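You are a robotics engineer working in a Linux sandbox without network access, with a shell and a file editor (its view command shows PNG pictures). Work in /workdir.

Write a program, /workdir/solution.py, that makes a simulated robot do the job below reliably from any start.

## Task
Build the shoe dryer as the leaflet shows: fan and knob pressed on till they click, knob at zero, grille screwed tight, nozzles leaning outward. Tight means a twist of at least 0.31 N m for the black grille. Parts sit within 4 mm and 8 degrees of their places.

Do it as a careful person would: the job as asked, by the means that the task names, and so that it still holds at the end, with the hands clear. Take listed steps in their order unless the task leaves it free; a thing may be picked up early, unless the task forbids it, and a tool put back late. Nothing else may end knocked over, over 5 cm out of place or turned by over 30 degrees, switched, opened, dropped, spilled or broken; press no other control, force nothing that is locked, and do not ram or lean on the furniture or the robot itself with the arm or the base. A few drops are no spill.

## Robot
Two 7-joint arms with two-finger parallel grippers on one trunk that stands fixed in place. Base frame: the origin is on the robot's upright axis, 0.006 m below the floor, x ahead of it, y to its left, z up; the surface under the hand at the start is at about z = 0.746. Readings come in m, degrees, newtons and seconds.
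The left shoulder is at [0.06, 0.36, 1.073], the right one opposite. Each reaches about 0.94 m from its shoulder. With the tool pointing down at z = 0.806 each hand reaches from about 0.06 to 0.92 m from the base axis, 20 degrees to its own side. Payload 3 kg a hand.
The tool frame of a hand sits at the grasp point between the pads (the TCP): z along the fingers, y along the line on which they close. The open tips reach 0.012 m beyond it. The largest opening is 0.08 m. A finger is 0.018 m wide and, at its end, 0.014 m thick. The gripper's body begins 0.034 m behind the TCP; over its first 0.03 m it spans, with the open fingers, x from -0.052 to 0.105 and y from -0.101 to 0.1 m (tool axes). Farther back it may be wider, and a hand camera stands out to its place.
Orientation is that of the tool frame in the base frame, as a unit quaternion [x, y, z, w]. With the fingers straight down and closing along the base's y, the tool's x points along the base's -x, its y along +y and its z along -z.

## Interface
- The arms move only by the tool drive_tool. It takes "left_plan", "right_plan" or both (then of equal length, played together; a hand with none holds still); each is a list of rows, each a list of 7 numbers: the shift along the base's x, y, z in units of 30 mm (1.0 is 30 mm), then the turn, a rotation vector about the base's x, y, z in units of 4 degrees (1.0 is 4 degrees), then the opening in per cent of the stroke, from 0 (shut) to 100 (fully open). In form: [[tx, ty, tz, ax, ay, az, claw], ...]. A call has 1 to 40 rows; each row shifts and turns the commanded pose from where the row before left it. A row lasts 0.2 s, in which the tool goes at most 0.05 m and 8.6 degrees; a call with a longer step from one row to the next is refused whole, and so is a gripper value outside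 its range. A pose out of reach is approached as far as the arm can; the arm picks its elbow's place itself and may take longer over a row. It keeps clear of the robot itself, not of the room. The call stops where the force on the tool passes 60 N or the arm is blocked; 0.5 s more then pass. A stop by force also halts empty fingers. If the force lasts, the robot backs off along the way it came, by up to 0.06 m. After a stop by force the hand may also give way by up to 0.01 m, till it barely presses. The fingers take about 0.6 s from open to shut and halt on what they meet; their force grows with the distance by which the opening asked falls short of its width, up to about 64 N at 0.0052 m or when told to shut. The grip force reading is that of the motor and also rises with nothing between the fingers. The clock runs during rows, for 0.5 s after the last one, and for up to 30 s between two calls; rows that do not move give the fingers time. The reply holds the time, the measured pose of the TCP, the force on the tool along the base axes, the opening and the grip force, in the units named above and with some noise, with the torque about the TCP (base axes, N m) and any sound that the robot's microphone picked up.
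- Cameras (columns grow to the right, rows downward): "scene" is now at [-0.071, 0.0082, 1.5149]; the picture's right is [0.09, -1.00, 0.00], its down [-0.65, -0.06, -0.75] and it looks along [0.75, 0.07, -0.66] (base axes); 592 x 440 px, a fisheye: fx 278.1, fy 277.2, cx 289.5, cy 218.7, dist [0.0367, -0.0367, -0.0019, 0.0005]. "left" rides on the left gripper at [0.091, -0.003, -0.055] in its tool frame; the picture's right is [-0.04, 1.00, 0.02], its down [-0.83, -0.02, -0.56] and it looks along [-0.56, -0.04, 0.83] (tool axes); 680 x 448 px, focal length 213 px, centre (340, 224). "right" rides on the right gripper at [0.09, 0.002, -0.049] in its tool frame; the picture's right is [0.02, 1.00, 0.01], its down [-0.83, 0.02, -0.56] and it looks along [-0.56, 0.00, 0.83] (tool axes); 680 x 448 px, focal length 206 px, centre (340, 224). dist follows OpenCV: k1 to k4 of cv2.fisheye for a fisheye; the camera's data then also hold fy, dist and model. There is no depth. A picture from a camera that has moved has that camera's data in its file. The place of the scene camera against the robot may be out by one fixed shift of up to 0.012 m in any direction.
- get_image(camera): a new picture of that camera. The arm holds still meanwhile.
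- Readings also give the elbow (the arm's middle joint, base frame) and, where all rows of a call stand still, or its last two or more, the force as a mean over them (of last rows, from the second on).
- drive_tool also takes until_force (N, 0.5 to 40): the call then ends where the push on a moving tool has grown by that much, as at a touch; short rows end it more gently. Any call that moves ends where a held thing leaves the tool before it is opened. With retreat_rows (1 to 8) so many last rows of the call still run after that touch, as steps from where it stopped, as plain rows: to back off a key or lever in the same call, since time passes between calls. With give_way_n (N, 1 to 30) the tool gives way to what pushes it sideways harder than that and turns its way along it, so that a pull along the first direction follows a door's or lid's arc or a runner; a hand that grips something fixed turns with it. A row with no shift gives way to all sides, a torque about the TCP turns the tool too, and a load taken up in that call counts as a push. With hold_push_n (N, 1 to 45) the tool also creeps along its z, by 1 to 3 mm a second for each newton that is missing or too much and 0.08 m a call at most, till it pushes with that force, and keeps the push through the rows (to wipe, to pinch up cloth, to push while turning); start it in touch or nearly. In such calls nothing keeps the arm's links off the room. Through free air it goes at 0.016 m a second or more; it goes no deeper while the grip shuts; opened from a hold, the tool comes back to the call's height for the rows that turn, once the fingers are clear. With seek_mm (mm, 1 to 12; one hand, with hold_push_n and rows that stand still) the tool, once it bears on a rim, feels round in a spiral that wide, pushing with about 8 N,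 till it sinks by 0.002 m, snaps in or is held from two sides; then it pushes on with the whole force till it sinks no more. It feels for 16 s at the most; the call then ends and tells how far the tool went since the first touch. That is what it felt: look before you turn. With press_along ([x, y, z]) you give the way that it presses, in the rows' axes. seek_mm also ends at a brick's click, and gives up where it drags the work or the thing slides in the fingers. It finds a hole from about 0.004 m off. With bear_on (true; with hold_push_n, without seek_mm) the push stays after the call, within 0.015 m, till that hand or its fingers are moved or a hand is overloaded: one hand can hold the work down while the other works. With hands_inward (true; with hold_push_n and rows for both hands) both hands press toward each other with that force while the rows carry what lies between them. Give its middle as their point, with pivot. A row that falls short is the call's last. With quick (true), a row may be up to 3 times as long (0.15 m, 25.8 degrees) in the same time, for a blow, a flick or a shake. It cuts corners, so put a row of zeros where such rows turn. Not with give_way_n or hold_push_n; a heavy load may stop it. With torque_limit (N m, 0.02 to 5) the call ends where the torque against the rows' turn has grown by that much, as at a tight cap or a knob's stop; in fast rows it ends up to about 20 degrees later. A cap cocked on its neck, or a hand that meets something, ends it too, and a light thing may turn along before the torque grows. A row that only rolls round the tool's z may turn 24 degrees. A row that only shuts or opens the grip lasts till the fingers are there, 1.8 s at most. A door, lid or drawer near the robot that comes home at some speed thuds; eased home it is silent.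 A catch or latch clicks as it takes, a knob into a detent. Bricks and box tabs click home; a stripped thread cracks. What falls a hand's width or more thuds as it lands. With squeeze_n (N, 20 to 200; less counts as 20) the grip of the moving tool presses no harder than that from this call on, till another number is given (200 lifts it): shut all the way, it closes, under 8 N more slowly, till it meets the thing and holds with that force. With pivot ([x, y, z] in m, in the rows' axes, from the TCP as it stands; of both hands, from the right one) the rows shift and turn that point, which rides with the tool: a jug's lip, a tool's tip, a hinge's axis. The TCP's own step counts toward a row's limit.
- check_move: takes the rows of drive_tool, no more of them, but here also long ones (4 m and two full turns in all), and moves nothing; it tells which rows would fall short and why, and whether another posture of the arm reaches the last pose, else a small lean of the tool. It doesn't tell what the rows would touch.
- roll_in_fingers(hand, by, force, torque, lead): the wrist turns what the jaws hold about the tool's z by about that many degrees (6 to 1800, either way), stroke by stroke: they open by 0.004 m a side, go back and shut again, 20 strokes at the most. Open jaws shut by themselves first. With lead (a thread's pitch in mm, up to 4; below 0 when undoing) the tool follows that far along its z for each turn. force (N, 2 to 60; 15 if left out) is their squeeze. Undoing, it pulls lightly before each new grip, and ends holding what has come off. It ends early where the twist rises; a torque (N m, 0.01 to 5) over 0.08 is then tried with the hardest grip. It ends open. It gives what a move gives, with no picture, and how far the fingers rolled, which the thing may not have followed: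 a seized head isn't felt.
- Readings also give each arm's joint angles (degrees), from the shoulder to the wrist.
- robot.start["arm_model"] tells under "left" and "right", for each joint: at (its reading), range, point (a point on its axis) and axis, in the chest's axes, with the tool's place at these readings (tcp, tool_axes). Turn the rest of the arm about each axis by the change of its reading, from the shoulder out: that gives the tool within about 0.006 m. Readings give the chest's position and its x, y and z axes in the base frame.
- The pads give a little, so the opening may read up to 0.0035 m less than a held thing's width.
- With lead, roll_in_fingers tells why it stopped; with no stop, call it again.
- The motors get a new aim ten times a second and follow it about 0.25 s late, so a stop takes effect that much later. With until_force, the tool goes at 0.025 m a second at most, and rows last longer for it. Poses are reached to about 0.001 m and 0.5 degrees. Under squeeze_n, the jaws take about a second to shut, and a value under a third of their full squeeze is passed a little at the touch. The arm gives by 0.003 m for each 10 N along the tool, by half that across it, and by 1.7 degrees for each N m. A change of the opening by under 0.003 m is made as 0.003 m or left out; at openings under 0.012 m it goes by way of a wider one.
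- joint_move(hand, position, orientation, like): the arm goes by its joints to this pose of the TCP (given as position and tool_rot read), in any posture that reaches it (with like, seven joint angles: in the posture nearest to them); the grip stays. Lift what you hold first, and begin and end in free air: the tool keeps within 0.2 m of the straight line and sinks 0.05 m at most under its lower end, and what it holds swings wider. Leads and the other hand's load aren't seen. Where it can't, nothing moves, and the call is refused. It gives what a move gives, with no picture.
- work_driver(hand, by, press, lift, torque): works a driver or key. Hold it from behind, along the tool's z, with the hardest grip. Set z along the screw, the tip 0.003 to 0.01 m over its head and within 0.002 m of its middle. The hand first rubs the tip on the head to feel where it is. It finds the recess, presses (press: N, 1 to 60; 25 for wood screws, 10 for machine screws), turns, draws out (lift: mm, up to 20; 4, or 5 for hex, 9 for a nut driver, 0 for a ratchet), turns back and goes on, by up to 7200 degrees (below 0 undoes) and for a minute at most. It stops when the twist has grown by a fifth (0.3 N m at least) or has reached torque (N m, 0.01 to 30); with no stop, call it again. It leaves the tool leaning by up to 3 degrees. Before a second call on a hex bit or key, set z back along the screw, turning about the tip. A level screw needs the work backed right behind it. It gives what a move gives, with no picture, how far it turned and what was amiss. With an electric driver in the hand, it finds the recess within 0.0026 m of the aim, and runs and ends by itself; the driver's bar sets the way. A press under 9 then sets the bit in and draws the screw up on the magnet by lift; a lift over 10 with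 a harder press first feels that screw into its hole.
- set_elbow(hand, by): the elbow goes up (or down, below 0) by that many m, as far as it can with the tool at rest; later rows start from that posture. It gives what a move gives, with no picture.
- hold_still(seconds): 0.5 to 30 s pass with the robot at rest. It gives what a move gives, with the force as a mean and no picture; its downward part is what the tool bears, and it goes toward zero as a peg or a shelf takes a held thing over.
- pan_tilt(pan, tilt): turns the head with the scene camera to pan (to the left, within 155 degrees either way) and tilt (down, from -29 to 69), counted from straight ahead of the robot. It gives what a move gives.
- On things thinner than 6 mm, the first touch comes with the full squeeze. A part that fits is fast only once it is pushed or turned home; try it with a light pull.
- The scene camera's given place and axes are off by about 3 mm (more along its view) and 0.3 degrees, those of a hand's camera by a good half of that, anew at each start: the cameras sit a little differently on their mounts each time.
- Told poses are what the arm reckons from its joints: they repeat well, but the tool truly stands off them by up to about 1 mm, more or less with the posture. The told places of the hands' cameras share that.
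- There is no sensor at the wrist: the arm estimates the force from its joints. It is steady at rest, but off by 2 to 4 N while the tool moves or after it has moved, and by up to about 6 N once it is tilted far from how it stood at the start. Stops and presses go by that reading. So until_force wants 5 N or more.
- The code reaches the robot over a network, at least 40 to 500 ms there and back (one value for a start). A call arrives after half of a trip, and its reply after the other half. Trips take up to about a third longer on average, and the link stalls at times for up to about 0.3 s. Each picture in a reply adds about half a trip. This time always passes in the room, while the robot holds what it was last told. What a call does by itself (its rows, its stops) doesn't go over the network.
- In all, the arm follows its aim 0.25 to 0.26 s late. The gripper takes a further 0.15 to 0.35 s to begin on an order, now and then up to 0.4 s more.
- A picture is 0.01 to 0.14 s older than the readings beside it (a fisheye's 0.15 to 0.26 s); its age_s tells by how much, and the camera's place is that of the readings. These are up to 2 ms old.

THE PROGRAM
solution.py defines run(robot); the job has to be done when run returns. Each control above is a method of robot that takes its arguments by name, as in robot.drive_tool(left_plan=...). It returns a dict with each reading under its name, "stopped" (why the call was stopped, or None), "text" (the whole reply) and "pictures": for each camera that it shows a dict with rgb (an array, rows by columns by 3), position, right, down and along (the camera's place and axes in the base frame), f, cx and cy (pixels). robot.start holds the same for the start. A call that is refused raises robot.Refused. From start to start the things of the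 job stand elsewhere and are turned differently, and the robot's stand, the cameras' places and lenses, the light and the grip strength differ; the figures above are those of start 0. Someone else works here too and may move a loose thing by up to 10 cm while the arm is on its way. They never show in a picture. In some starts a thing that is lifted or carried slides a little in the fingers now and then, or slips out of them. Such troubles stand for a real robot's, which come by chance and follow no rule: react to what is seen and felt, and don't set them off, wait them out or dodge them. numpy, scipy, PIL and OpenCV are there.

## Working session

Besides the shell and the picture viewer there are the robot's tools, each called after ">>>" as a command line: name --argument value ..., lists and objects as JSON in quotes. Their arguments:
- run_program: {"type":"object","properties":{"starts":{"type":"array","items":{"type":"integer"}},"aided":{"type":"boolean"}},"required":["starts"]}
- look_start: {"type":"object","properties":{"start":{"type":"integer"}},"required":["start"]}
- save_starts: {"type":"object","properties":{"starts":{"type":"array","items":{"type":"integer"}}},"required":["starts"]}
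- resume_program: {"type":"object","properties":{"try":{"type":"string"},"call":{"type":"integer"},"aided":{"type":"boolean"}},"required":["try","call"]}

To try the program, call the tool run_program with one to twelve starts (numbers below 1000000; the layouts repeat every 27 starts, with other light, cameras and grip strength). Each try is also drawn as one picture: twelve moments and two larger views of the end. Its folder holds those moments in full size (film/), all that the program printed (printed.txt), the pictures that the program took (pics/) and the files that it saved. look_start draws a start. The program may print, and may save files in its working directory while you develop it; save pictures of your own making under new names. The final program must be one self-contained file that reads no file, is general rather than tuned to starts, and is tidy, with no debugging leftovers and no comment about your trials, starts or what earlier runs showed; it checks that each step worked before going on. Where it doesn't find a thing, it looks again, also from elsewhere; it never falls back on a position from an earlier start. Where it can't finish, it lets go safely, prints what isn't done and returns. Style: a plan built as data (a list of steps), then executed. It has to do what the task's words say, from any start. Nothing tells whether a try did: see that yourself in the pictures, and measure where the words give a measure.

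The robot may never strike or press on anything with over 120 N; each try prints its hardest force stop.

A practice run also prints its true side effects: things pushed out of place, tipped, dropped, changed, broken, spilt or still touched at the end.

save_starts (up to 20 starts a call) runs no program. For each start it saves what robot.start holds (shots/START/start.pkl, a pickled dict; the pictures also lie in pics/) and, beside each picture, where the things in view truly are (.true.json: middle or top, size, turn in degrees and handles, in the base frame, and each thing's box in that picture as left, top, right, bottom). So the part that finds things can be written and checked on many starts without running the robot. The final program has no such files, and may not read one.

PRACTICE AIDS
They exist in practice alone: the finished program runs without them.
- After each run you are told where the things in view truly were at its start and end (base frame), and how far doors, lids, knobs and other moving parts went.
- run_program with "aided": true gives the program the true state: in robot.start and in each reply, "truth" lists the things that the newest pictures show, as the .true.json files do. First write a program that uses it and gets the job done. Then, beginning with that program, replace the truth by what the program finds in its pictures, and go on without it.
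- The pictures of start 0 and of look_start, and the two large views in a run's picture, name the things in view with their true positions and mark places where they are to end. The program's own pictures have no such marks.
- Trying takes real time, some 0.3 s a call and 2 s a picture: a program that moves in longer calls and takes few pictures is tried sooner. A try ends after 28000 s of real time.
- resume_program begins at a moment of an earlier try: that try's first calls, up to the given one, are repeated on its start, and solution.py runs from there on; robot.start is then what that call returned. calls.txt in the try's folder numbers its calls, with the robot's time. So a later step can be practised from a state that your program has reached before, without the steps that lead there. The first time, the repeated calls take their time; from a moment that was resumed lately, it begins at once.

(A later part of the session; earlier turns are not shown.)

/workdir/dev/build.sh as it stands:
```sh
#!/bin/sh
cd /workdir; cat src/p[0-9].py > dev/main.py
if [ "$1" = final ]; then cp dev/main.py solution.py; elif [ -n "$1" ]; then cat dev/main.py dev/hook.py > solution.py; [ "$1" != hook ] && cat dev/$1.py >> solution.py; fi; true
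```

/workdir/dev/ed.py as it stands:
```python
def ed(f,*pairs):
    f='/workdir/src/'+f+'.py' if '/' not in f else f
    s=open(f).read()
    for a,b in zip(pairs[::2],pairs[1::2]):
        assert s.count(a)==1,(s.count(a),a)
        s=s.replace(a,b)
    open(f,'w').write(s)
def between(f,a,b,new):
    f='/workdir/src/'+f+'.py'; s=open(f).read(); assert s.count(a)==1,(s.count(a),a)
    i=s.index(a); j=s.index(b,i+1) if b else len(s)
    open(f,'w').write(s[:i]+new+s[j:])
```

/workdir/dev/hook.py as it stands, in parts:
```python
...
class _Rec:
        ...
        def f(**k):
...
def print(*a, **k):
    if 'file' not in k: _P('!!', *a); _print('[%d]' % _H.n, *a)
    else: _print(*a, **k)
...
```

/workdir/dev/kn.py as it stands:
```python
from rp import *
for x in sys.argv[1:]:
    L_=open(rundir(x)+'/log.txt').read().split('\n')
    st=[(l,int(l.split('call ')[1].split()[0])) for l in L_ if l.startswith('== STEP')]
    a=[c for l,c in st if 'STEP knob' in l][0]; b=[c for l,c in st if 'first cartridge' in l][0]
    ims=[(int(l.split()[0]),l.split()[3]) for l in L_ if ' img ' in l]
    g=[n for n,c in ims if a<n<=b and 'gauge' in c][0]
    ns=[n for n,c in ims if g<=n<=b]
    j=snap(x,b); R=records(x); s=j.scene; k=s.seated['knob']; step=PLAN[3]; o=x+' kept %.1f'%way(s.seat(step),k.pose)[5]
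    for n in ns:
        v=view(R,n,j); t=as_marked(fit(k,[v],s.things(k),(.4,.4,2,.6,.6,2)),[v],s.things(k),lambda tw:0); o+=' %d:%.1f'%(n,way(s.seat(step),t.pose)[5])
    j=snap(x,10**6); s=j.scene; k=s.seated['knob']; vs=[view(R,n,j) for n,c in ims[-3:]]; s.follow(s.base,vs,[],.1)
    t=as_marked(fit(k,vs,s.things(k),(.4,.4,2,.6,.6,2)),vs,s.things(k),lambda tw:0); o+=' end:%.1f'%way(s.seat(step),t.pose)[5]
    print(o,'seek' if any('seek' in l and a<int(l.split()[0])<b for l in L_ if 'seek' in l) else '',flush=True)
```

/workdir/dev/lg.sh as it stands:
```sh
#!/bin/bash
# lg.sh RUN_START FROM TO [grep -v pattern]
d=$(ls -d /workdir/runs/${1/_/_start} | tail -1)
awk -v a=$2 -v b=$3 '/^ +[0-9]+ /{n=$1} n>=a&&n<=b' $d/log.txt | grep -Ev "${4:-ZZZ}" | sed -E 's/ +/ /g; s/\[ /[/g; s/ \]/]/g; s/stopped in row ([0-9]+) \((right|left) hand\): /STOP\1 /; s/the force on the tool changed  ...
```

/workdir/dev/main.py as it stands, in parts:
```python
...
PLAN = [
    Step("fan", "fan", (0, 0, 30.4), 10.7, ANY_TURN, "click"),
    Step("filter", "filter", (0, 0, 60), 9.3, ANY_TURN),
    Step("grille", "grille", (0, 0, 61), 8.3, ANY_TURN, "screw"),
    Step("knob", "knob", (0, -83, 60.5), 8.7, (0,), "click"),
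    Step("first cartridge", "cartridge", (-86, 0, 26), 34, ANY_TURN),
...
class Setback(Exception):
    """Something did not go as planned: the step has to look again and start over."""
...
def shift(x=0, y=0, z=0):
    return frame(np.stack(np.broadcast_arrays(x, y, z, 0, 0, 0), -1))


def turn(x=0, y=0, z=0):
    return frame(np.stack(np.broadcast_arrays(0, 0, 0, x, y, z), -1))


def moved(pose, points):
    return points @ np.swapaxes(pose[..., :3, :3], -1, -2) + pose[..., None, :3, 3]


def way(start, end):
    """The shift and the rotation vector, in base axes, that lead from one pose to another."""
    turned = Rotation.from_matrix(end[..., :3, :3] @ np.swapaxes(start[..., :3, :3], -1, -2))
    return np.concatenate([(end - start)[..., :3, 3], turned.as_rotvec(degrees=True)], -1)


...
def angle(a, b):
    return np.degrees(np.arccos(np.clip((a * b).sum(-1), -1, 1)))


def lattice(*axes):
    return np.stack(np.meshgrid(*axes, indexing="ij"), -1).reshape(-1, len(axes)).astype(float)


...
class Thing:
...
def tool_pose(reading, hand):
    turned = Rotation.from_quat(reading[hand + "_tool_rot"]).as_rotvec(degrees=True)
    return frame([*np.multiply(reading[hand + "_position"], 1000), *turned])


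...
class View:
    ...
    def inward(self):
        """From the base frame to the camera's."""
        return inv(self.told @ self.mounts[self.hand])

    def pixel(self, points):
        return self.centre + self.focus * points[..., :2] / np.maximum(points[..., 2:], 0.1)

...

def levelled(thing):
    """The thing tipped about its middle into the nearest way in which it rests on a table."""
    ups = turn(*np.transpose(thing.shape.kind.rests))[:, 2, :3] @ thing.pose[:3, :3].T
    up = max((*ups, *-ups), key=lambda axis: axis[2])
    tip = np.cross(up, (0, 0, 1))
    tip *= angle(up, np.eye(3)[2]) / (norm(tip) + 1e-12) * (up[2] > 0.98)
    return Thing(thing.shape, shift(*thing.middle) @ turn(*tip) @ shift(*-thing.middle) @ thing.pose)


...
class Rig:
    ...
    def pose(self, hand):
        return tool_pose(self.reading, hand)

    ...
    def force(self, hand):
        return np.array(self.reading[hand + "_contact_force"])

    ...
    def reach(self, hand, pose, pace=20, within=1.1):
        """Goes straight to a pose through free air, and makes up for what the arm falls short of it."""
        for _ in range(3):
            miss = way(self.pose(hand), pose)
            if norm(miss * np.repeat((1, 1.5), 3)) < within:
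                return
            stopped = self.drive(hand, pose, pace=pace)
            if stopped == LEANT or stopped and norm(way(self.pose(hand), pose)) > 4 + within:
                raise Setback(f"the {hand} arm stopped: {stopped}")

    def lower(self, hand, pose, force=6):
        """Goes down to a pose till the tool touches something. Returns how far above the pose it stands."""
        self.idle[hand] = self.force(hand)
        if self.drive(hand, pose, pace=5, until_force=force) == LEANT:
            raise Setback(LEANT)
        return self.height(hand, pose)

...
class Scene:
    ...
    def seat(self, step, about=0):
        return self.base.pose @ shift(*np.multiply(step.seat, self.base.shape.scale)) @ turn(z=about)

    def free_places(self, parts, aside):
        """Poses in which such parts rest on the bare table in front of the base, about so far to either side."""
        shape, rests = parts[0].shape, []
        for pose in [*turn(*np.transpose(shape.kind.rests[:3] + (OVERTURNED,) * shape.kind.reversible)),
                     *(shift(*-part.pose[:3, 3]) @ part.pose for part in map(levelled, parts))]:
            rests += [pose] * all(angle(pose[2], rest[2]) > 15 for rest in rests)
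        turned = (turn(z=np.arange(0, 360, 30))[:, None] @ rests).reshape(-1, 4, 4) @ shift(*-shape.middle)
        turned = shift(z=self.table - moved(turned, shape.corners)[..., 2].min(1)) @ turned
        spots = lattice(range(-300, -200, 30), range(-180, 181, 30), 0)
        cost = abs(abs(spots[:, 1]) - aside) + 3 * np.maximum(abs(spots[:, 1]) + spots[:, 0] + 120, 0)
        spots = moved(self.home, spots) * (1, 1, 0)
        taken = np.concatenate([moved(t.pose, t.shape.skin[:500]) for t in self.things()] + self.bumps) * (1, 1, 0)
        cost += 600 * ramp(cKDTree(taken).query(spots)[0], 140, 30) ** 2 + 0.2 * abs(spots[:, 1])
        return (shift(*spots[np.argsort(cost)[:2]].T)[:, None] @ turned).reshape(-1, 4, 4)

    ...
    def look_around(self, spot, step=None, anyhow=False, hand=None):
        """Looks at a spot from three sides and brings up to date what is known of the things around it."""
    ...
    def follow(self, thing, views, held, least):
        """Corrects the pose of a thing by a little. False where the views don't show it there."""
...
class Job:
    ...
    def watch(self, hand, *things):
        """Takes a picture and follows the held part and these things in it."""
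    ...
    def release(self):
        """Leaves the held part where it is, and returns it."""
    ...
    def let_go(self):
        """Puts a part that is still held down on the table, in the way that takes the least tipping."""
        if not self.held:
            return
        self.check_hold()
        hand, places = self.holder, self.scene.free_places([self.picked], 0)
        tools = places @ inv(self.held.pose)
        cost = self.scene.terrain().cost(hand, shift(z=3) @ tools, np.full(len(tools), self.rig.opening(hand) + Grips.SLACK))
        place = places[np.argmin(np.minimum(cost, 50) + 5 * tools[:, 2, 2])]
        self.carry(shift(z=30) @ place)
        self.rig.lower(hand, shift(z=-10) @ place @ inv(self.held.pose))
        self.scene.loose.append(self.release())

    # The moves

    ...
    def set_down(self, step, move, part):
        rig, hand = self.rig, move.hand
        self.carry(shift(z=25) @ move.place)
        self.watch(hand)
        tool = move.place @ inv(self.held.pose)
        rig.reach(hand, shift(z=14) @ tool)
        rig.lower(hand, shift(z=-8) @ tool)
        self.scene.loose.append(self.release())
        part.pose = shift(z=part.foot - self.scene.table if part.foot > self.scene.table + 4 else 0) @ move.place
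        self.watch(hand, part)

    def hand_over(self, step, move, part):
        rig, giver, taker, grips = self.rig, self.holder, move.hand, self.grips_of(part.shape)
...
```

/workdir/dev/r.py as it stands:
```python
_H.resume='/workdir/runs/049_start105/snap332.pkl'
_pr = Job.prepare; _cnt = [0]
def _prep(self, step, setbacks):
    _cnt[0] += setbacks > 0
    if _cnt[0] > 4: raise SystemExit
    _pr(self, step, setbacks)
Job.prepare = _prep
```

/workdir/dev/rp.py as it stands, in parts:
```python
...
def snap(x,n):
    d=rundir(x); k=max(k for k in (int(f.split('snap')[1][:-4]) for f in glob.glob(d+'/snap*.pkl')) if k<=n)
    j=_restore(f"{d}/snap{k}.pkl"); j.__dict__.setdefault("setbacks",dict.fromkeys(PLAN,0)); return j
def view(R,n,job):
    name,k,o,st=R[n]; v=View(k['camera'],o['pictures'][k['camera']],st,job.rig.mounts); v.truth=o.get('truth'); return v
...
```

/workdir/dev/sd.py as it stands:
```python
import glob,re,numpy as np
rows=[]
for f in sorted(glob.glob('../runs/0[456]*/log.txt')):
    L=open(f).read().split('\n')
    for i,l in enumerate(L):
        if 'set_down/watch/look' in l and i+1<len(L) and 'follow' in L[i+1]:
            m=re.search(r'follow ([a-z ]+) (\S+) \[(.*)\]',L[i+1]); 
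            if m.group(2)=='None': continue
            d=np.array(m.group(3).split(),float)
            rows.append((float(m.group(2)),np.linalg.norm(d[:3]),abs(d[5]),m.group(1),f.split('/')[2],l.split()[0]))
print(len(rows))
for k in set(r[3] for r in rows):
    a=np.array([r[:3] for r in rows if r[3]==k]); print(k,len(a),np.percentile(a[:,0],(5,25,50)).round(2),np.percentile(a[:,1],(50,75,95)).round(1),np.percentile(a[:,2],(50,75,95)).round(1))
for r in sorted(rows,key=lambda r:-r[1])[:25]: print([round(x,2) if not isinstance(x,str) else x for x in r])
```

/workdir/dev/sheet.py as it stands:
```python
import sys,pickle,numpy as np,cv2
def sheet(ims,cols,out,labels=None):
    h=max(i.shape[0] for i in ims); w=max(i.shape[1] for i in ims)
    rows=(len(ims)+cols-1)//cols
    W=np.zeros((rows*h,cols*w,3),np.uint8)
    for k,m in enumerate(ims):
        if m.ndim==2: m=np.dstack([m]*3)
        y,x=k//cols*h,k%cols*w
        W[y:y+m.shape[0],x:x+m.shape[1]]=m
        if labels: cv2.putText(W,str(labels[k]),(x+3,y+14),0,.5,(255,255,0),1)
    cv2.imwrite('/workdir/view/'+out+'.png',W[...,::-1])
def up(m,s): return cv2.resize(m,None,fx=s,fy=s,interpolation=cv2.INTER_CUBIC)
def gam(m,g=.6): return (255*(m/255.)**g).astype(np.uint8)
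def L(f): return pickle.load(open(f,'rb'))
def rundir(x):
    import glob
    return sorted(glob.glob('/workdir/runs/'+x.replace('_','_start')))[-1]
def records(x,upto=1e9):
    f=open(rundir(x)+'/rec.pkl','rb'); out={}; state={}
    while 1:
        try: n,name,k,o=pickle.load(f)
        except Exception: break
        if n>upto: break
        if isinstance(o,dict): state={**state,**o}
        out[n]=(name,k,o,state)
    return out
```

```bash
cd /workdir/dev; sed -i 's/\\\[(\.\*)\\\]/\\[(.*?)\\]/' sd.py; python3 sd.py
```

```text
169
cartridge 42 [0.62 0.78 0.86] [1.  1.3 3. ] [0.2 0.3 0.7]
filter 1 [0.73 0.73 0.73] [0.5 0.5 0.5] [0.1 0.1 0.1]
short duct 27 [0.47 0.53 0.56] [0.6 0.9 1.7] [0.3 0.7 3.2]
long duct 33 [0.36 0.57 0.67] [0.5 0.8 1.8] [0.3 0.5 1.9]
nozzle 47 [0.34 0.43 0.5 ] [1.1 1.3 2.5] [0.5 1.  2.4]
knob 19 [0.74 0.77 0.85] [0.7 1.  2. ] [0.5 0.7 1.1]
[0.92, np.float64(7.63), np.float64(0.0), 'cartridge', '046_start102', '408']
[0.21, np.float64(6.79), np.float64(0.2), 'nozzle', '064_start155', '687']
[0.81, np.float64(5.55), np.float64(0.7), 'cartridge', '063_start143', '324']
[0.63, np.float64(5.05), np.float64(2.6), 'nozzle', '060_start1008', '596']
[0.73, np.float64(3.95), np.float64(1.1), 'long duct', '064_start155', '431']
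[0.9, np.float64(3.3), np.float64(2.4), 'knob', '046_start103', '255']
[0.81, np.float64(2.97), np.float64(0.4), 'cartridge', '043_start77', '329']
[0.83, np.float64(2.87), np.float64(0.3), 'cartridge', '051_start122', '339']
[0.52, np.float64(2.76), np.float64(0.7), 'cartridge', '051_start131', '346']
[0.65, np.float64(2.75), np.float64(0.1), 'short duct', '064_start148', '579']
[0.82, np.float64(2.7), np.float64(0.3), 'cartridge', '061_start1006', '428']
[0.74, np.float64(2.63), np.float64(0.4), 'nozzle', '041_start27', '242']
[0.78, np.float64(2.47), np.float64(0.2), 'long duct', '049_start104', '575']
[0.44, np.float64(2.14), np.float64(1.7), 'nozzle', '058_start1008', '1277']
[0.45, np.float64(2.08), np.float64(0.6), 'nozzle', '063_start139', '247']
[0.47, np.float64(2.0), np.float64(0.7), 'nozzle', '049_start85', '456']
[0.65, np.float64(1.88), np.float64(0.5), 'nozzle', '049_start83', '275']
[0.89, np.float64(1.88), np.float64(0.1), 'knob', '064_start151', '224']
[0.33, np.float64(1.85), np.float64(6.4), 'nozzle', '049_start87', '383']
[0.55, np.float64(1.84), np.float64(4.4), 'short duct', '052_start117', '560']
[0.86, np.float64(1.81), np.float64(0.2), 'knob', '064_start154', '183']
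[0.75, np.float64(1.8), np.float64(0.0), 'nozzle', '063_start138', '329']
[0.75, np.float64(1.75), np.float64(0.1), 'knob', '051_start125', '207']
[0.79, np.float64(1.71), np.float64(0.2), 'cartridge', '049_start88', '309']
[0.84, np.float64(1.65), np.float64(0.0), 'cartridge', '051_start112', '367']
```

```bash
cd /workdir/dev; cat > e.py <<'E'
from ed import *
ed('p2','''def levelled(thing):
    """The thing tipped about its middle into the nearest way in which it rests on a table."""
    ups = turn(*np.transpose(thing.shape.kind.rests))[:, 2, :3] @ thing.pose[:3, :3].T
    up = max((*ups, *-ups), key=lambda axis: axis[2])
    tip = np.cross(up, (0, 0, 1))
    tip *= angle(up, np.eye(3)[2]) / (norm(tip) + 1e-12) * (up[2] > 0.98)
    return Thing(thing.shape, shift(*thing.middle) @ turn(*tip) @ shift(*-thing.middle) @ thing.pose)
''','''def slant(thing):
    """The turn that tips the thing into the nearest way in which it rests on a table."""
    ups = turn(*np.transpose(thing.shape.kind.rests))[:, 2, :3] @ thing.pose[:3, :3].T
    up = max((*ups, *-ups), key=lambda axis: axis[2])
    tip = np.cross(up, (0, 0, 1))
    return tip * angle(up, np.eye(3)[2]) / (norm(tip) + 1e-12)


def propped(thing):
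    """Whether the thing leans on something, too far to rest like that on its own."""
    return norm(slant(thing)) > 11.5


def levelled(thing):
    """The thing tipped about its middle to rest flat, unless it is propped."""
    tip = slant(thing) * (not propped(thing))
    return Thing(thing.shape, shift(*thing.middle) @ turn(*tip) @ shift(*-thing.middle) @ thing.pose)
''')
ed('p4','''*(shift(*-part.pose[:3, 3]) @ part.pose for part in map(levelled, parts))]:''',
'''*(shift(*-part.pose[:3, 3]) @ part.pose for part in map(levelled, parts) if not propped(part))]:''',
'''        for _ in range(3):
            miss = way(self.pose(hand), pose)
            if norm(miss * np.repeat((1, 1.5), 3)) < within:
                return
''','''        before = self.force(hand)
        for _ in range(3):
            miss = way(self.pose(hand), pose)
            if norm(miss * np.repeat((1, 1.5), 3)) < within:
                return
            if (before - self.force(hand)) @ miss[:3] > 12 * norm(miss[:3]):
                raise Setback(f"the {hand} hand has met something")
''',
'''        self.rig.lower(hand, shift(z=-10) @ place @ inv(self.held.pose))
        self.scene.loose.append(self.release())
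''','''        self.rig.lower(hand, shift(z=-10) @ place @ inv(self.held.pose))
        self.scene.loose.append(self.release())
        self.scene.look_around(self.scene.loose[-1].middle, anyhow=True)
''',
'''        self.watch(hand, part)

    def hand_over''','''        expected = part.middle
        self.watch(hand, part)
        if norm(part.middle - expected) > 4:
            self.scene.look_around(part.middle, anyhow=True)

    def hand_over''')
E
python3 e.py; ./build.sh; python3 kn.py 064_153; grep -n "knob" ../runs/064_start153/log.txt | cut -c1-150 | head -50
```

```text
064_153 kept 0.3 189:-0.7 202:1.2 205:1.1 end:1.5 
66:      search knob (array([681.3, 428.8, 757.5]), '')
233:== STEP knob 0 call 164 t 316.5 cpu 43
234:  ROUTE knob [681.3 428.8 757.5] pick left g89 lean0 insert left g89 lean0
239:      follow knob 0.86 [-0.4 -0.1 -0.1  0.   0.  -2.2]  
244:      follow knob 0.75 [ 0.  -0.3 -0.   0.  -0.   0.4]  
248:      held knob 0.65 0.39 [ 0.  -0.4  0.  -0.  -0.   0.5] 
251:      held knob 0.61 0.39 [-0.1  0.5 -0.1 -0.  -0.   0. ] 
252:      LOAD 1.3 stays 0.43 knob free foot 7.6 []
258:      held knob 0.7 0.33 [ 0.5 -0.3  0.4  0.   0.   0.2] 
262:      held knob 0.69 0.34 [-0.1 -0.1 -0.1 -0.   0.   0.4] 
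270:      follow knob 0.84 [-0.2  0.1 -0.6 -0.3  0.   0.1]  
286:      follow knob 0.69 [-0.  -0.  -0.3 -0.1  0.   0.6]  
292:      follow knob 0.64 [-0.  -0.   0.4 -0.1 -0.1  0.1]  
774:      follow knob 0.78 [-0.  -0.1 -1.1  0.  -0.   0.2]  
```

```bash
cd /workdir/dev; ls ../runs/064_start153 | head -40; cat kn.py; W=170 ./lg.sh 064_153 180 212
```

```text
calls.txt
film
film.png
log.txt
pics
printed.txt
rec.pkl
snap0.pkl
snap109.pkl
snap164.pkl
snap230.pkl
snap264.pkl
snap296.pkl
snap319.pkl
snap354.pkl
snap379.pkl
snap406.pkl
snap435.pkl
snap465.pkl
snap499.pkl
snap85.pkl
solution.py
from rp import *
for x in sys.argv[1:]:
    L_=open(rundir(x)+'/log.txt').read().split('\n')
    st=[(l,int(l.split('call ')[1].split()[0])) for l in L_ if l.startswith('== STEP')]
    a=[c for l,c in st if 'STEP knob' in l][0]; b=[c for l,c in st if 'first cartridge' in l][0]
    ims=[(int(l.split()[0]),l.split()[3]) for l in L_ if ' img ' in l]
    g=[n for n,c in ims if a<n<=b and 'gauge' in c][0]
    ns=[n for n,c in ims if g<=n<=b]
    j=snap(x,b); R=records(x); s=j.scene; k=s.seated['knob']; step=PLAN[3]; o=x+' kept %.1f'%way(s.seat(step),k.pose)[5]
    for n in ns:
        v=view(R,n,j); t=as_marked(fit(k,[v],s.things(k),(.4,.4,2,.6,.6,2)),[v],s.things(k),lambda tw:0); o+=' %d:%.1f'%(n,way(s.seat(step),t.pose)[5])
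    j=snap(x,10**6); s=j.scene; k=s.seated['knob']; vs=[view(R,n,j) for n,c in ims[-3:]]; s.follow(s.base,vs,[],.1)
    t=as_marked(fit(k,vs,s.things(k),(.4,.4,2,.6,.6,2)),vs,s.things(k),lambda tw:0); o+=' end:%.1f'%way(s.seat(step),t.pose)[5]
    print(o,'seek' if any('seek' in l and a<int(l.split()[0])<b for l in L_ if 'seek' in l) else '',flush=True)
 180 t342 L carry/travel/drive 6 [1.9 -181.1 52.7] -> [683. 247. 861.4] F [-3. 1.3 1.3] Tz -0.19 w24.8 E16
 181 t344 L carry/travel/drive 6 [-61.3 -193.9 -0.9] -> [621.7 53.3 860.1] F [-0.9 1.3 1.2] Tz -0.06 w24.8 E26
 182 t346 L travel/reach/drive 1 [-0.1 0. -12.2] -> [621.7 53.3 848.4] F [-1.2 1.1 1.5] Tz -0.1 w24.8 E26
 183 img left insert/watch/look
 held knob 0.7 0.33 [0.5 -0.3 0.4 0. 0. 0.2] 
 follow base 0.65 [-0.1 -0.7 -0.2 -0. 0. -0.1] 
 184 t348 L insert/reach/drive 2 [-0.3 -0.1 -19.2] -> [620.5 53.4 828.8] F [-0.8 -0.9 1.3] Tz -0.12 w24.8 E27
 185 img left insert/watch/look
 held knob 0.69 0.34 [-0.1 -0.1 -0.1 -0. 0. 0.4] 
 follow base 0.66 [0.1 0.4 -0.2 -0. 0. -0.] 
 186 t351 L goes_in/lower/drive 5 [0. 0.2 -20.5] until_force=6 -> [620.9 53.2 816.3] F [-1.3 -0.6 1.5] Tz -0.2 w24.8 E27 STOP5 force
 short 7.9
 187 t352 L release/lift_off/grip 1 [0. 0. 0.] -> [620.9 53.2 816.3] F [-1.5 -0.4 0.8] Tz -0.18 w34.7 E28
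 188 t354 L lift_off/back_out/drive 3 [0. -0. 34.8] -> [620.5 53.5 850.9] F [0.3 0.3 -0.7] Tz -0.18 w34.7 E27
 189 img left gauge/watch/look
 follow base 0.67 [0.2 0.4 0. -0. 0. 0.] 
 follow knob 0.84 [-0.2 0.1 -0.6 -0.3 0. 0.1] 
 gauge 0.8
 190 t356 L fly/travel/drive 4 [-0.3 0.2 77.4] -> [620.4 54.3 927.8] F [0.3 0. 2.2] Tz -0.16 w34.7 E23
 191 t358 L fly/travel/drive 4 [-10.6 131.4 43.] -> [609.8 185. 971.9] F [-1.2 0.2 1.4] Tz -0.09 w34.7 E18
 192 t360 L fly/travel/drive 5 [-69.8 128.6 81.4] -> [539.7 313.8 1052.5] F [-1.9 0.4 2.3] Tz -0.13 w34.7 E23
 193 t362 L fly/travel/drive 4 [-96.3 83.3 35.9] -> [443.6 396.6 1088.1] F [0.7 -0.1 1.3] Tz -0.17 w34.7 E75
 194 t363 L fly/travel/drive 3 [-103.7 46.2 2.7] -> [339.8 443.3 1090.7] F [0. -0.1 2.] Tz -0.06 w34.7 E89
 195 t365 L fly/travel/raise_elbow set_e 1 [0 0 0] hand=left by=0.01002715090404854 -> [340. 443.2 1090.9] F [-0.5 -1. 2.5] Tz -0.09 w34.7 E60
 196 t368 L approach/park/straighten joint 1 [0 0 0] hand=left position=[0.34, 0.44309982142277665, 1.09] orientation=[0.0, 1.0, 0.0, 6.123233995736766e-17] like=[16.5301
 197 t370 R approach/travel/drive 3 [95. 60.6 16.2] -> [435.5 -248.9 1105.9] F [-0.2 -0.9 -1.1] Tz -0.03 w0.0 E1
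 198 t372 R approach/travel/drive 4 [98. 92.7 -30.1] -> [533.3 -156.4 1076.7] F [-1.8 -0.5 1.1] Tz 0.01 w0.0 E0
 199 t373 R approach/travel/drive 4 [68.3 110.3 -84.1] -> [601.1 -45.6 993.6] F [-1.2 -0.7 0.3] Tz 0.07 w0.0 E7
 200 t375 R approach/travel/drive 4 [20.5 99.5 -118.] -> [622. 53.6 875.5] F [0.1 -0.6 0.8] Tz -0.01 w0.0 E23
 201 t376 R travel/reach/drive 1 [-0.1 -0. -12.5] -> [621.7 53.2 861.5] F [-0.3 -0.6 1.] Tz 0.03 w0.0 E24
 202 img right approach/watch/look
 follow base 0.69 [-0.2 0.2 0.1 -0. 0. 0.1] 
 follow knob 0.69 [-0. -0. -0.3 -0.1 0. 0.6] 
 203 t378 R approach/reach/drive 1 [-0.1 0.3 -17.1] -> [621.9 53.6 845.2] F [-0.9 -0.8 0.6] Tz 0.02 w0.0 E24
 204 t380 R approach/lower/drive 4 [-0.1 0. -18.1] until_force=6 -> [622.1 53.6 828.5] F [-0.3 -1.4 1.5] Tz 0.11 w0.0 E24 STOP4 force
 short 1.6
 205 img right approach/watch/look
 follow base 0.71 [0. -0.4 0.1 -0. 0. -0.] 
 follow knob 0.64 [-0. -0. 0.4 -0.1 -0.1 0.1] 
 206 t382 R click/bear 1 [0. -0. -3.7] -> [622.1 54.1 828.4] F [-0.7 -1.7 7.7] Tz 0.12 w0.0 E24
 207 t383 R click/bear 1 [0. -0.1 -2.1] -> [622.3 54.1 828.4] F [-2.1 -3. 11.8] Tz 0.12 w0.0 E24
 208 t384 R click/bear 1 [-0.1 -0.2 -1.] -> [622.4 54. 828.4] F [-2.6 -3.7 13.2] Tz 0.12 w0.0 E24
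 209 t385 R click/bear 1 [-0.1 -0.2 -0.6] -> [622.5 54. 828.4] F [-2.5 -3.8 13.3] Tz 0.12 w0.0 E24
 210 t386 R click/bear 1 [-0.1 -0.2 -0.6] -> [622.5 54. 828.4] F [-0.8 -2.7 14.6] Tz 0.12 w0.0 E24
 211 t388 R click/bear 1 [0. -0.2 -4.2] -> [622.6 54. 828.3] F [-3.6 -4.7 21.6] Tz 0.13 w0.0 E24
 212 t389 R click/bear 1 [-0.2 -0.3 -2.3] -> [622.6 54. 828.2] F [-5.8 -4.5 25.4] Tz 0.12 w0.0 E24
```

```bash
cd /workdir/dev; cat > t153.py <<'E'
from rp import *
x='064_153'
R=records(x); j=snap(x,10**6); s=j.scene; k=s.seated['knob']
L_=open(rundir(x)+'/log.txt').read().split('\n')
ims=[int(l.split()[0]) for l in L_ if ' img ' in l]
out=[];lab=[]
for n in [189,202]+ims[-3:]:
    v=view(R,n,j); s.follow(s.base,[v],[],.1)
    # top-down rectification at the knob's top and at the base's top
    for z in (k.top-s.seat(PLAN[3])[2,3],):
        g=lattice(np.arange(-30,30,.15),np.arange(-30,30,.15),z)
        p=v.pixel(moved(v.inward@s.seat(PLAN[3]),g)).reshape(400,400,2).astype(np.float32)
        m=gam(cv2.remap(v.rgb,p,None,cv2.INTER_CUBIC),.7).copy()
        m[200,::6]=(0,255,0); m[::6,200]=(0,255,0)
        out.append(m); lab.append(str(n))
sheet(out,3,'a',lab)
E
python3 t153.py; cat ../runs/064_start153/printed.txt | tail -5
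```

```text
[534] The shoe dryer is built.
[534] time 922.6 cpu 87
```

View /workdir/view/a.png

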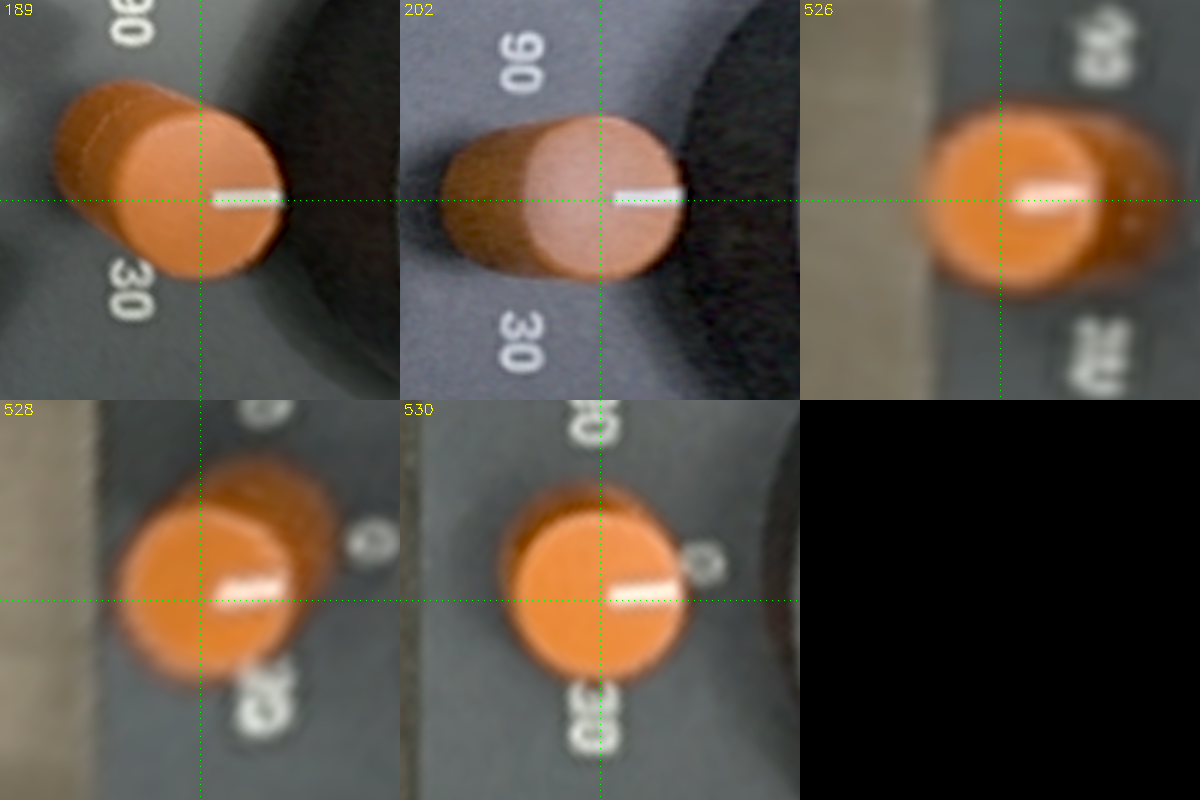

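```bash
cd /workdir/dev; cat > tw.py <<'E'
from rp import *
for x in sys.argv[1:]:
    R=records(x)
    L_=open(rundir(x)+'/log.txt').read().split('\n')
    st=[(l,int(l.split('call ')[1].split()[0])) for l in L_ if l.startswith('== STEP')]
    a=[c for l,c in st if 'STEP knob' in l][0]; b=[c for l,c in st if 'first cartridge' in l][0]
    cs=[(int(l.split()[0]),'left' if l.split()[2]=='L' else 'right') for l in L_ if ('click/bear' in l or 'click/lift_off/bear' in l) and a<int(l.split()[0])<=b]
    if not cs: print(x,'none'); continue
    h=cs[0][1]; p0=tool_pose(R[cs[0][0]-1][3],h)
    print(x,' '.join('%.1f(%d)'%(way(p0,tool_pose(R[n][3],h))[5],R[n][3][h+'_contact_force'][2]) for n,_ in cs), way(p0,tool_pose(R[cs[-1][0]][3],h)))
E
python3 tw.py 064_153 064_152 064_151 064_150 064_149 064_148 064_147 064_154 064_156; W=170 ./lg.sh 064_153 212 232
```

```text
064_153 0.0(7) 0.0(11) 0.0(13) 0.0(13) 0.0(14) 0.0(21) 0.0(25) 0.0(28) 0.0(28) 0.0(29) 0.0(29) 0.0(33) 0.0(38) 0.0(39) 0.0(41) 0.0(41) 0.0(40) 0.0(22) -0.1(12) -0.1(8) 0.0(5) 0.0(4) -0.0(3) [-1.9  -2.6  -1.1   0.16  0.01 -0.  ]
064_152 -0.0(9) -0.0(12) -0.0(14) -0.0(16) -0.0(16) -0.0(16) -0.1(24) -0.1(27) -0.1(28) -0.1(30) -0.1(30) -0.1(31) -0.1(16) -0.1(10) -0.1(7) -0.0(5) -0.0(3) [-1.8   1.3  -1.4  -0.24 -0.1  -0.  ]
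064_151 0.0(0) -0.0(7) -0.0(10) -0.0(11) 0.0(18) -0.0(25) -0.0(25) -0.0(26) -0.0(28) -0.0(27) -0.0(10) -0.0(3) -0.0(2) -0.0(1) 0.1(0) [-1.5   1.1  -4.5  -0.11 -0.12  0.11]
064_150 none
064_149 0.0(8) 0.0(12) 0.0(11) 0.0(13) 0.0(14) 0.0(15) 0.0(22) 0.0(25) 0.0(26) 0.0(27) 0.0(29) 0.0(29) 0.0(34) 0.0(39) -0.1(40) 0.0(39) 0.0(40) 0.0(40) 0.0(21) 0.0(12) -0.1(7) -0.1(5) -0.1(4) -0.1(3) [-2.2  -1.8  -1.1   0.12 -0.11 -0.11]
064_148 0.0(7) 0.0(11) 0.0(13) 0.0(12) 0.0(13) 0.0(19) 0.0(24) 0.0(27) 0.0(29) 0.0(27) 0.0(27) 0.0(32) 0.0(37) 0.0(37) 0.0(40) 0.0(39) 0.0(40) 0.0(24) 0.0(14) 0.0(8) 0.0(7) 0.0(3) 0.0(2) [-2.5  -2.   -1.1   0.25 -0.24  0.  ]
064_147 0.0(8) -0.0(9) 0.0(13) 0.0(15) 0.0(15) 0.0(15) -0.1(22) 0.0(26) 0.0(28) 0.0(27) 0.0(29) -0.1(30) -0.1(32) -0.1(38) -0.1(40) -0.1(41) -0.1(41) 0.0(42) -0.1(20) -0.1(11) -0.1(7) -0.1(5) -0.1(2) -0.1(2) [-2.1  -1.9  -1.1  -0.23 -0.12 -0.11]
064_154 0.0(5) 0.0(10) 0.0(11) 0.0(11) 0.0(13) 0.0(13) 0.0(7) 0.0(2) 0.0(1) 0.0(1) 0.0(0) [-0.7  -1.   -1.1   0.11 -0.    0.  ]
064_156 0.0(10) 0.0(12) 0.1(14) 0.0(15) 0.0(23) 0.0(28) 0.0(29) 0.0(29) 0.0(30) 0.0(30) 0.0(38) 0.0(40) 0.0(41) 0.0(41) 0.1(41) 0.0(42) 0.0(22) 0.1(9) 0.1(7) 0.0(5) 0.1(4) 0.0(3) [-2.4  -2.   -1.3   0.24  0.22  0.  ]
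 212 t389 R click/bear 1 [-0.2 -0.3 -2.3] -> [622.6 54. 828.2] F [-5.8 -4.5 25.4] Tz 0.12 w0.0 E24
 213 t390 R click/bear 1 [-0.4 -0.3 -1.4] -> [622.5 53.9 828.2] F [-4.6 -3.8 28.3] Tz 0.12 w0.0 E24
 214 t391 R click/bear 1 [-0.3 -0.2 -0.6] -> [622.5 53.9 828.2] F [-4.5 -3.8 28.2] Tz 0.13 w0.0 E24
 215 t392 R click/bear 1 [-0.3 -0.2 -0.6] -> [622.6 53.9 828.1] F [-5.2 -4.2 29.9] Tz 0.14 w0.0 E24
 216 t393 R click/bear 1 [-0.3 -0.3 -0.2] -> [622.5 53.9 828.1] F [-2.6 -2.6 29.4] Tz 0.13 w0.0 E24
 217 t394 R click/bear 1 [-0.1 -0.1 -3.4] -> [622.4 53.7 827.1] F [-4.5 -4.8 33.7] Tz 0.13 w0.0 E24 heard: snap
 218 t395 R click/bear 1 [-0.3 -0.3 -2.3] -> [622.4 53.7 827.1] F [-5.7 -5.6 38.6] Tz 0.13 w0.0 E24
 219 t396 R click/bear 1 [-0.4 -0.4 -1.] -> [622.3 53.7 827.1] F [-4. -4.4 39.7] Tz 0.13 w0.0 E24
 220 t398 R click/bear 1 [-0.2 -0.3 -0.8] -> [622.4 53.6 827.1] F [-4.7 -5.3 41.7] Tz 0.13 w0.0 E24
 221 t399 R click/bear 1 [-0.3 -0.4 -0.2] -> [622.4 53.6 827.1] F [-4.2 -5.4 41.6] Tz 0.14 w0.0 E24
 222 t400 R click/bear 1 [-0.3 -0.4 -0.3] -> [622.4 53.6 827.1] F [-1.9 -3.4 40.7] Tz 0.13 w0.0 E24
 223 t401 R click/lift_off/bear 1 [-0.1 -0.2 10.4] -> [622.4 53.5 827.2] F [5.2 2.6 22.6] Tz 0.13 w0.0 E24
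 224 t402 R click/lift_off/bear 1 [0.5 0.3 5.7] -> [621.9 53. 827.3] F [7.8 4.6 12.6] Tz 0.06 w0.0 E25
 225 t403 R click/lift_off/bear 1 [0.7 0.4 3.1] -> [620.8 52.2 827.1] F [3.9 3.1 8.2] Tz 0.04 w0.0 E25
 226 t404 R click/lift_off/bear 1 [0.4 0.3 2.] -> [620.6 52. 827.2] F [2.5 2.4 5.6] Tz 0.06 w0.0 E25
 227 t405 R click/lift_off/bear 1 [0.3 0.3 1.3] -> [620.5 51.8 827.2] F [0.8 1.4 4.4] Tz 0.07 w0.0 E25
 228 t406 R click/lift_off/bear 1 [0.1 0.2 1.] -> [620.2 51. 827.4] F [0.1 0.9 3.1] Tz 0.08 w0.0 E24
 229 t408 R click/lift_off/grip 1 [0. 0. 0.] -> [620.3 50.8 827.4] F [-0.5 -0.4 3.5] Tz 0.05 w9.9 E25
 230 t409 R lift_off/back_out/drive 2 [0.1 -0.1 23.9] -> [620.4 50. 850.] F [0.1 0.2 0.2] Tz -0.11 w9.9 E25
== STEP first cartridge 0 call 230 t 409.3 cpu 47
 ROUTE cartridge [564.7 -236.7 772.2] pick left g94 lean0 insert left g94 lean0
 231 t412 R fly/travel/drive 4 [0. -0.6 77.5] -> [620.1 49.5 927.7] F [-0.9 -0.1 0.4] Tz 0.2 w9.9 E23
 232 t414 R fly/travel/drive 4 [-18.2 -95.8 52.8] -> [601.7 -46. 980.2] F [-0.4 0.4 -0.4] Tz 0.14 w9.9 E15
```

```bash
cd /workdir/dev; for f in $(grep -l "set_pointer" ../runs/0[3456]*/log.txt); do echo $f; awk '/== STEP knob/{p=1} /== STEP first cartridge/{p=0} p && (/heard/ || /click\/set_pointer /)' $f | cut -c1-220; done | head -80; cat rs.sh
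```

```text
../runs/040_start32/log.txt
../runs/063_start135/log.txt
  224 t425 R click/set_pointer  11 [-0.  0. -0.] torque_limit=0.4 -> [602.6  45.7 822.5] F [-0.1 -1.7 -0.5] Tz 0.03 w26.3 E18
  247 t450 R click/bear  1 [-0.3 -0.3 -0.6] -> [603.   46.3 832.9] F [-3.7 -4.4 41.1] Tz 0.01 w0.0 E15 heard: snap
../runs/064_start147/log.txt
  271 t429 R click/set_pointer  11 [-0.  0.  0.] torque_limit=0.4 -> [554.8  68.3 817. ] F [-1.6 -1.6 -1.3] Tz 0.13 w25.0 E39
  284 t444 R click/set_pointer  11 [ 0.  0. -0.] torque_limit=0.4 -> [554.5  67.9 816.2] F [0.2 0.  0.4] Tz 0.03 w25.0 E39
  306 t466 R click/bear  1 [-0.2 -0.2 -3.1] -> [554.5  68.8 828.5] F [-3.3 -5.3 32.9] Tz 0.12 w0.0 E37 heard: snap
#!/bin/bash
# rs.sh RUN_START CALL [max setbacks]
cat > /workdir/dev/r.py <<F
_H.resume='/workdir/runs/${1/_/_start}/snap$2.pkl'
_pr = Job.prepare; _cnt = [0]
def _prep(self, step, setbacks):
    _cnt[0] += setbacks > 0
    if _cnt[0] > ${3:-0}: raise SystemExit
    _pr(self, step, setbacks)
Job.prepare = _prep
F
/workdir/dev/build.sh r
```

```bash
cd /workdir/dev; cat hook.py | sed -n 1,200p; W=170 ./lg.sh 064_147 262 292
```

```text
# ---- dev hook
import pickle as _pk, time as _tm, sys as _sys, traceback as _tb, os as _os
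np.set_printoptions(suppress=True, linewidth=200, precision=1)
class _H:
    n = 0; log = None; rec = None; truth = []; job = None; t = 0; resume = None; last = None
def _P(*a):
    if _H.log is None: _H.log = open('log.txt', 'w')
    print(*a, file=_H.log, flush=True)
def _tn(n): return {'long duct': 'long white', 'short duct': 'short black', 'nozzle': 'teal nozzle'}.get(n, n)
def _err(t):
    c = [x for x in _H.truth or [] if _tn(t.shape.name) in x['name']]
    if not c: return ''
    x = min(c, key=lambda x: norm(np.array(x['centre']) * 1000 - t.middle))
    yaw = np.degrees(np.arctan2(t.pose[1, 0], t.pose[0, 0])); per = {'fan': 30, 'filter': 1e-3, 'cartridge': 1e-3, 'grille': 180, 'long duct': 180, 'short duct': 180}.get(t.shape.name, 360)
    return 'err %s yaw %.0f tilt %.1f/%d' % (t.middle - np.array(x['centre']) * 1000, (yaw - x['yaw'] + per / 2) % per - per / 2, angle(t.pose[:3, 2], np.array([0, 0, 1])), x['tilt'])
class _Rec:
    def __init__(s, robot):
        s.r = robot; s.start = robot.start; s.Refused = robot.Refused; s.f = open('rec.pkl', 'wb'); _pk.dump((_H.n, 'start', {}, dict(robot.start)), s.f)
    def __getattr__(s, name):
        def f(**k):
            st = [fr.name for fr in _tb.extract_stack()[:-2] if not fr.name.startswith(('_', '<')) and fr.name not in ('play', 'run', 'carry_out', 'main')]
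            try: o = getattr(s.r, name)(**k)
            except s.Refused as e:
                _H.n += 1; _P(_H.n, 'REFUSED', name, e); _pk.dump((_H.n, name, k, str(e)), s.f); raise
            _H.n += 1; _pk.dump((_H.n, name, k, dict(o)), s.f); s.f.flush()
            if name == 'get_image': _H.truth = o.get('truth'); _P(' ', _H.n, 'img', k['camera'], '/'.join(st[-3:])); return o
            if name == 'hold_still': return o
            h = k.get('hand') or ('left' if 'left_plan' in k else 'right'); rows = np.array(k.get(h + '_plan', [[0] * 7]))
            if h + '_position' not in o: _P(' ', _H.n, name, o['text']); return o
            _H.t = o['time_s']; T = tool_pose(o, h)
            extra = [l for l in o['text'].split('\n') if l and not l.startswith(('time_s', 'left_', 'right_', 'chest', 'head')) and 'joints allow' not in l]
            _P(' ', _H.n, 't%.0f' % _H.t, h[0].upper(), '/'.join(st[-3:]), name[:5] * (name != 'drive_tool'), len(rows), rows[:, :3].sum(0) * 30, *[f'{a}={b}' for a, b in k.items() if 'plan' not in a and a != 'press_along'],
               '->', T[:3, 3], 'F', np.array(o[h + '_contact_force']), 'Tz', o[h + '_torque'][2], 'w%.1f' % (o[h + '_gripper_width'] * 1000), 'E%.0f' % norm(links(h, posture(h, T)[0])[0][:3, 3] - np.array(o[h + '_elbow']) * 1000), *[e[:130] for e in extra])
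            return o
        return f
def _wrap(cls, name, before=None, after=None):
    if not hasattr(cls, name): return
    old = getattr(cls, name)
    def _f(self, *a, **k):
        c = before(self, *a, **k) if before else None
        r = old(self, *a, **k)
        if after: after(self, r, c, *a, **k)
        return r
    setattr(cls, name, _f)
_lk = likeness
def likeness(thing, *a, **k):
    r = _lk(thing, *a, **k); _H.prev, _H.last = _H.last, r
    return r
def _snap(self, step, setbacks):
    _H.job = self; robot = self.rig.robot; self.rig.robot = None; g = self.grips; self.grips = {}
    _pk.dump(_plain((self, RANDOM.bit_generator.state)), open(f'snap{_H.n}.pkl', 'wb')); self.rig.robot = robot; self.grips = g
    _P('== STEP', step.name, setbacks, 'call', _H.n, 't', _H.t, 'cpu %.0f' % _tm.process_time())
def _plain(o, memo=None):
    import io
    class P(_pk.Pickler):
        def persistent_id(s, x):
            if isinstance(x, type) and globals().get(x.__name__) is x and x.__module__ == Job.__module__: return ('cls', x.__name__)
            if isinstance(x, Kind): return ('kind', [k for k in KINDS if KINDS[k] is x][0])
    b = io.BytesIO(); P(b).dump(o); return b.getvalue()
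def _restore(path):
    import io
    class U(_pk.Unpickler):
        def persistent_load(s, p): return globals()[p[1]] if p[0] == 'cls' else KINDS[p[1]]
    job, state = U(io.BytesIO(_pk.load(open(path, 'rb')))).load(); RANDOM.bit_generator.state = state
    return job
_wrap(Job, 'prepare', _snap)
def _route(self, r, c, step, *a, **k):
    if r: _P('  ROUTE', r[0].shape.name, r[0].middle, *['%s %s g%d lean%.0f' % (m.action, m.hand, m.grip, angle((m.place @ self.grips[r[0].shape.name].poses[m.grip])[:3, 2], DOWN[:3, 2])) for m in r[1]])
_wrap(Job, 'route', None, _route)
_wrap(Job, 'follow_held', lambda s, *a, **k: s.held.pose.copy(), lambda s, r, c, *a, **k: _P('      held', s.held.shape.name, _H.prev and round(float(_H.prev), 2), _H.last and round(float(_H.last), 2), way(c, s.held.pose), _err(s.carried)))
_wrap(Scene, 'follow', lambda s, t, *a, **k: t.pose.copy(), lambda s, r, c, t, *a, **k: _P('      follow', t.shape.name, _H.last and round(float(_H.last), 2), way(c, t.pose), _err(t), '' if r else 'LOST'))
_wrap(Scene, 'search', None, lambda s, r, c, shape, *a, **k: _P('      search', shape.name, r and (r.middle, _err(r))))
_wrap(Scene, 'survey', None, lambda s, r, c: _P('  SURVEY scale %.4f table %.1f' % (s.base.shape.scale, s.table), *[way(np.eye(4), m) for m in s.rig.mounts.values()], s.missing()))
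_wrap(Job, 'gauge', None, lambda s, r, c, step, hand, part: _P('      gauge %.1f' % (part.foot - s.scene.seat(step)[2, 3])))
_wrap(Rig, 'lower', None, lambda s, r, c, *a, **k: _P('      short %.1f' % r))
_print = print
def print(*a, **k):
    if 'file' not in k: _P('!!', *a); _print('[%d]' % _H.n, *a)
    else: _print(*a, **k)
_run = run
def run(robot):
    if _H.resume:
        _H.n = int(_H.resume.split('snap')[1][:-4]); job = _restore(_H.resume); init = Job.__init__
        def again(self, r):
            init(self, r); fresh = self.__dict__.copy(); self.__dict__.update(job.__dict__)
            for part in ('rig', 'scene'):
                for key, v in fresh[part].__dict__.items(): getattr(self, part).__dict__.setdefault(key, v)
            self.rig.robot = r
        Job.__init__ = again
    _run(_Rec(robot))
    print('time', _H.t, 'cpu %.0f' % _tm.process_time())
_gs = ground_stays
def ground_stays(*a):
    _H.gs = _gs(*a); return _H.gs
_wrap(Job, 'lifts_alone', None, lambda s, r, c, hand, *a: _P('      LOAD %.1f stays %.2f' % (s.rig.idle[hand][2] - _H.w[2], _H.gs), s.held.shape.name, 'free' if r else 'STUCK', 'foot %.1f' % (s.picked.foot - s.scene.table), [(x['name'][:3], round(1000 * (x['foot_top_z'][1] - x['foot_top_z'][0]))) for x in _H.truth or [] if 'board' in x['name']]))
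_wrap(Rig, 'weigh', None, lambda s, r, *a: setattr(_H, 'w', r))
 262 t418 R approach/travel/drive 5 [4.8 109.9 -118.] -> [553.9 67.7 864.5] F [-0.4 -2.7 -1.] Tz 0.01 w35.2 E36
 263 t419 R travel/reach/drive 1 [0. 0.1 -12.2] -> [553.5 67.7 852.5] F [-1.3 -1.4 -0.4] Tz 0.11 w35.2 E36
 264 img right approach/watch/look
 follow base 0.73 [-0.1 0.2 -0.2 0. 0. -0.] 
 follow knob 0.87 [0. -0.2 0.1 0. -0. -0.3] 
 265 t420 R approach/reach/drive 1 [0. 0.1 -17.1] -> [554.2 67.7 835.8] F [-1.2 -1.7 -0.8] Tz 0.0 w35.2 E37
 266 t422 R approach/lower/drive 4 [-0.1 0.1 -18.1] until_force=6 -> [553.4 68.2 817.4] F [-0.6 -1.2 -0.9] Tz 0.14 w35.2 E37
 short 0.0
 267 img right approach/watch/look
 follow base 0.68 [0.2 -0.2 -0.3 0. 0. -0.1] 
 follow knob 0.77 [0. -0.1 0.1 0.1 0.4 -0.4] 
 268 t423 R take_hold/reach/drive 1 [0.5 -0.3 -0.2] -> [554.9 68.3 817.] F [-1.1 -1.4 -1.] Tz 0.11 w35.2 E38
 270 t426 R take_hold/close_on/grip 1 [0. 0. 0.] -> [554.9 68.2 817.] F [-1.2 -1.3 -1.2] Tz 0.12 w25.0 E38
 271 t429 R click/set_pointer 11 [-0. 0. 0.] torque_limit=0.4 -> [554.8 68.3 817.] F [-1.6 -1.6 -1.3] Tz 0.13 w25.0 E39
 272 t430 R set_pointer/lift_off/grip 1 [0. 0. 0.] -> [554.9 68.2 817.] F [-1.3 -1.9 -1.4] Tz 0.11 w35.0 E39
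 273 t432 R lift_off/back_out/drive 3 [0.2 -0.2 35.1] -> [554.2 67.7 852.7] F [-0.3 -1. -0.8] Tz 0.0 w35.0 E37
 274 img right gauge/watch/look
 follow base 0.78 [0.1 0. -0.1 0. 0. 0.1] 
 follow knob 0.81 [-0. 0.3 0.1 -0.2 -0.2 0.6] 
 gauge 0.2
 275 t433 R approach/travel/drive 1 [-0.6 0.3 3.2] -> [554.2 67.3 855.7] F [-0.1 -1.5 -0.7] Tz 0.03 w35.0 E39
 276 t434 R travel/reach/drive 1 [-0. 0.2 -4.1] -> [554.1 67.6 851.7] F [-0.6 -1.1 -1.1] Tz 0.15 w35.0 E39
 277 img right approach/watch/look
 follow base 0.78 [0.1 0.2 -0.1 0. 0. -0.] 
 follow knob 0.78 [-0. 0. -0. -0.1 -0.1 0.3] 
 278 t436 R approach/reach/drive 1 [0.1 0.4 -17.1] -> [554.1 68.4 835.2] F [-2. -0.1 -0.3] Tz 0.02 w35.0 E40
 279 t437 R approach/lower/drive 4 [0. -0. -18.2] until_force=6 -> [554. 68.8 815.8] F [-0.6 -0.4 0.7] Tz 0.09 w35.0 E41
 short -0.6
 280 img right approach/watch/look
 follow base 0.71 [0. -0.3 -0.1 0. 0. -0.] 
 follow knob 0.77 [0. -0.1 0.3 0. 0.3 0.7] 
 281 t438 R take_hold/reach/drive 1 [0.2 -0.5 0.3] -> [554.2 68.4 816.1] F [-0.5 -0.5 -0.1] Tz 0.03 w35.0 E42
 283 t442 R take_hold/close_on/grip 1 [0. 0. 0.] -> [554.1 68.3 816.] F [-0.6 -0.3 0.1] Tz 0.02 w25.0 E41
 284 t444 R click/set_pointer 11 [0. 0. -0.] torque_limit=0.4 -> [554.5 67.9 816.2] F [0.2 0. 0.4] Tz 0.03 w25.0 E39
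 285 t446 R set_pointer/lift_off/grip 1 [0. 0. 0.] -> [554.5 67.9 816.2] F [0.2 0.2 0.3] Tz 0.03 w35.0 E39
 286 t447 R lift_off/back_out/drive 3 [0.1 -0.1 35.5] -> [554.4 68.1 851.4] F [-1. -1. -2.2] Tz 0.06 w35.0 E37
 287 img right gauge/watch/look
 follow base 0.79 [0.1 -0. 0. 0. 0. 0.] 
 follow knob 0.83 [-0. 0.4 -0.2 -0.1 -0.1 0.1] 
 gauge -0.2
 288 t449 R approach/travel/drive 1 [0.4 0.3 10.4] -> [554.5 68.3 862.] F [-1.3 -1. -2.1] Tz 0.06 w0.0 E37
 289 img right approach/watch/look
 follow base 0.79 [-0.2 0.1 0. 0. 0. 0.] 
 follow knob 0.86 [-0. 0. -0.1 -0. -0.2 0.] 
 290 t450 R approach/reach/drive 1 [-0.2 0.1 -17.1] -> [554.5 68. 844.9] F [-0.6 -1.1 -0.4] Tz -0.02 w0.0 E37
 291 t452 R approach/lower/drive 4 [0. -0. -18.] until_force=6 -> [554.4 69. 829.8] F [0.1 -1.6 0.7] Tz 0.07 w0.0 E37 STOP4 force
 short 2.9
 292 t454 R approach/lower/drive 1 [0.2 -0.7 -2.9] until_force=6 -> [554.7 68.8 829.8] F [0.7 -1.5 1.4] Tz 0.1 w0.0 E38 STOP1 force
 short 2.9
```

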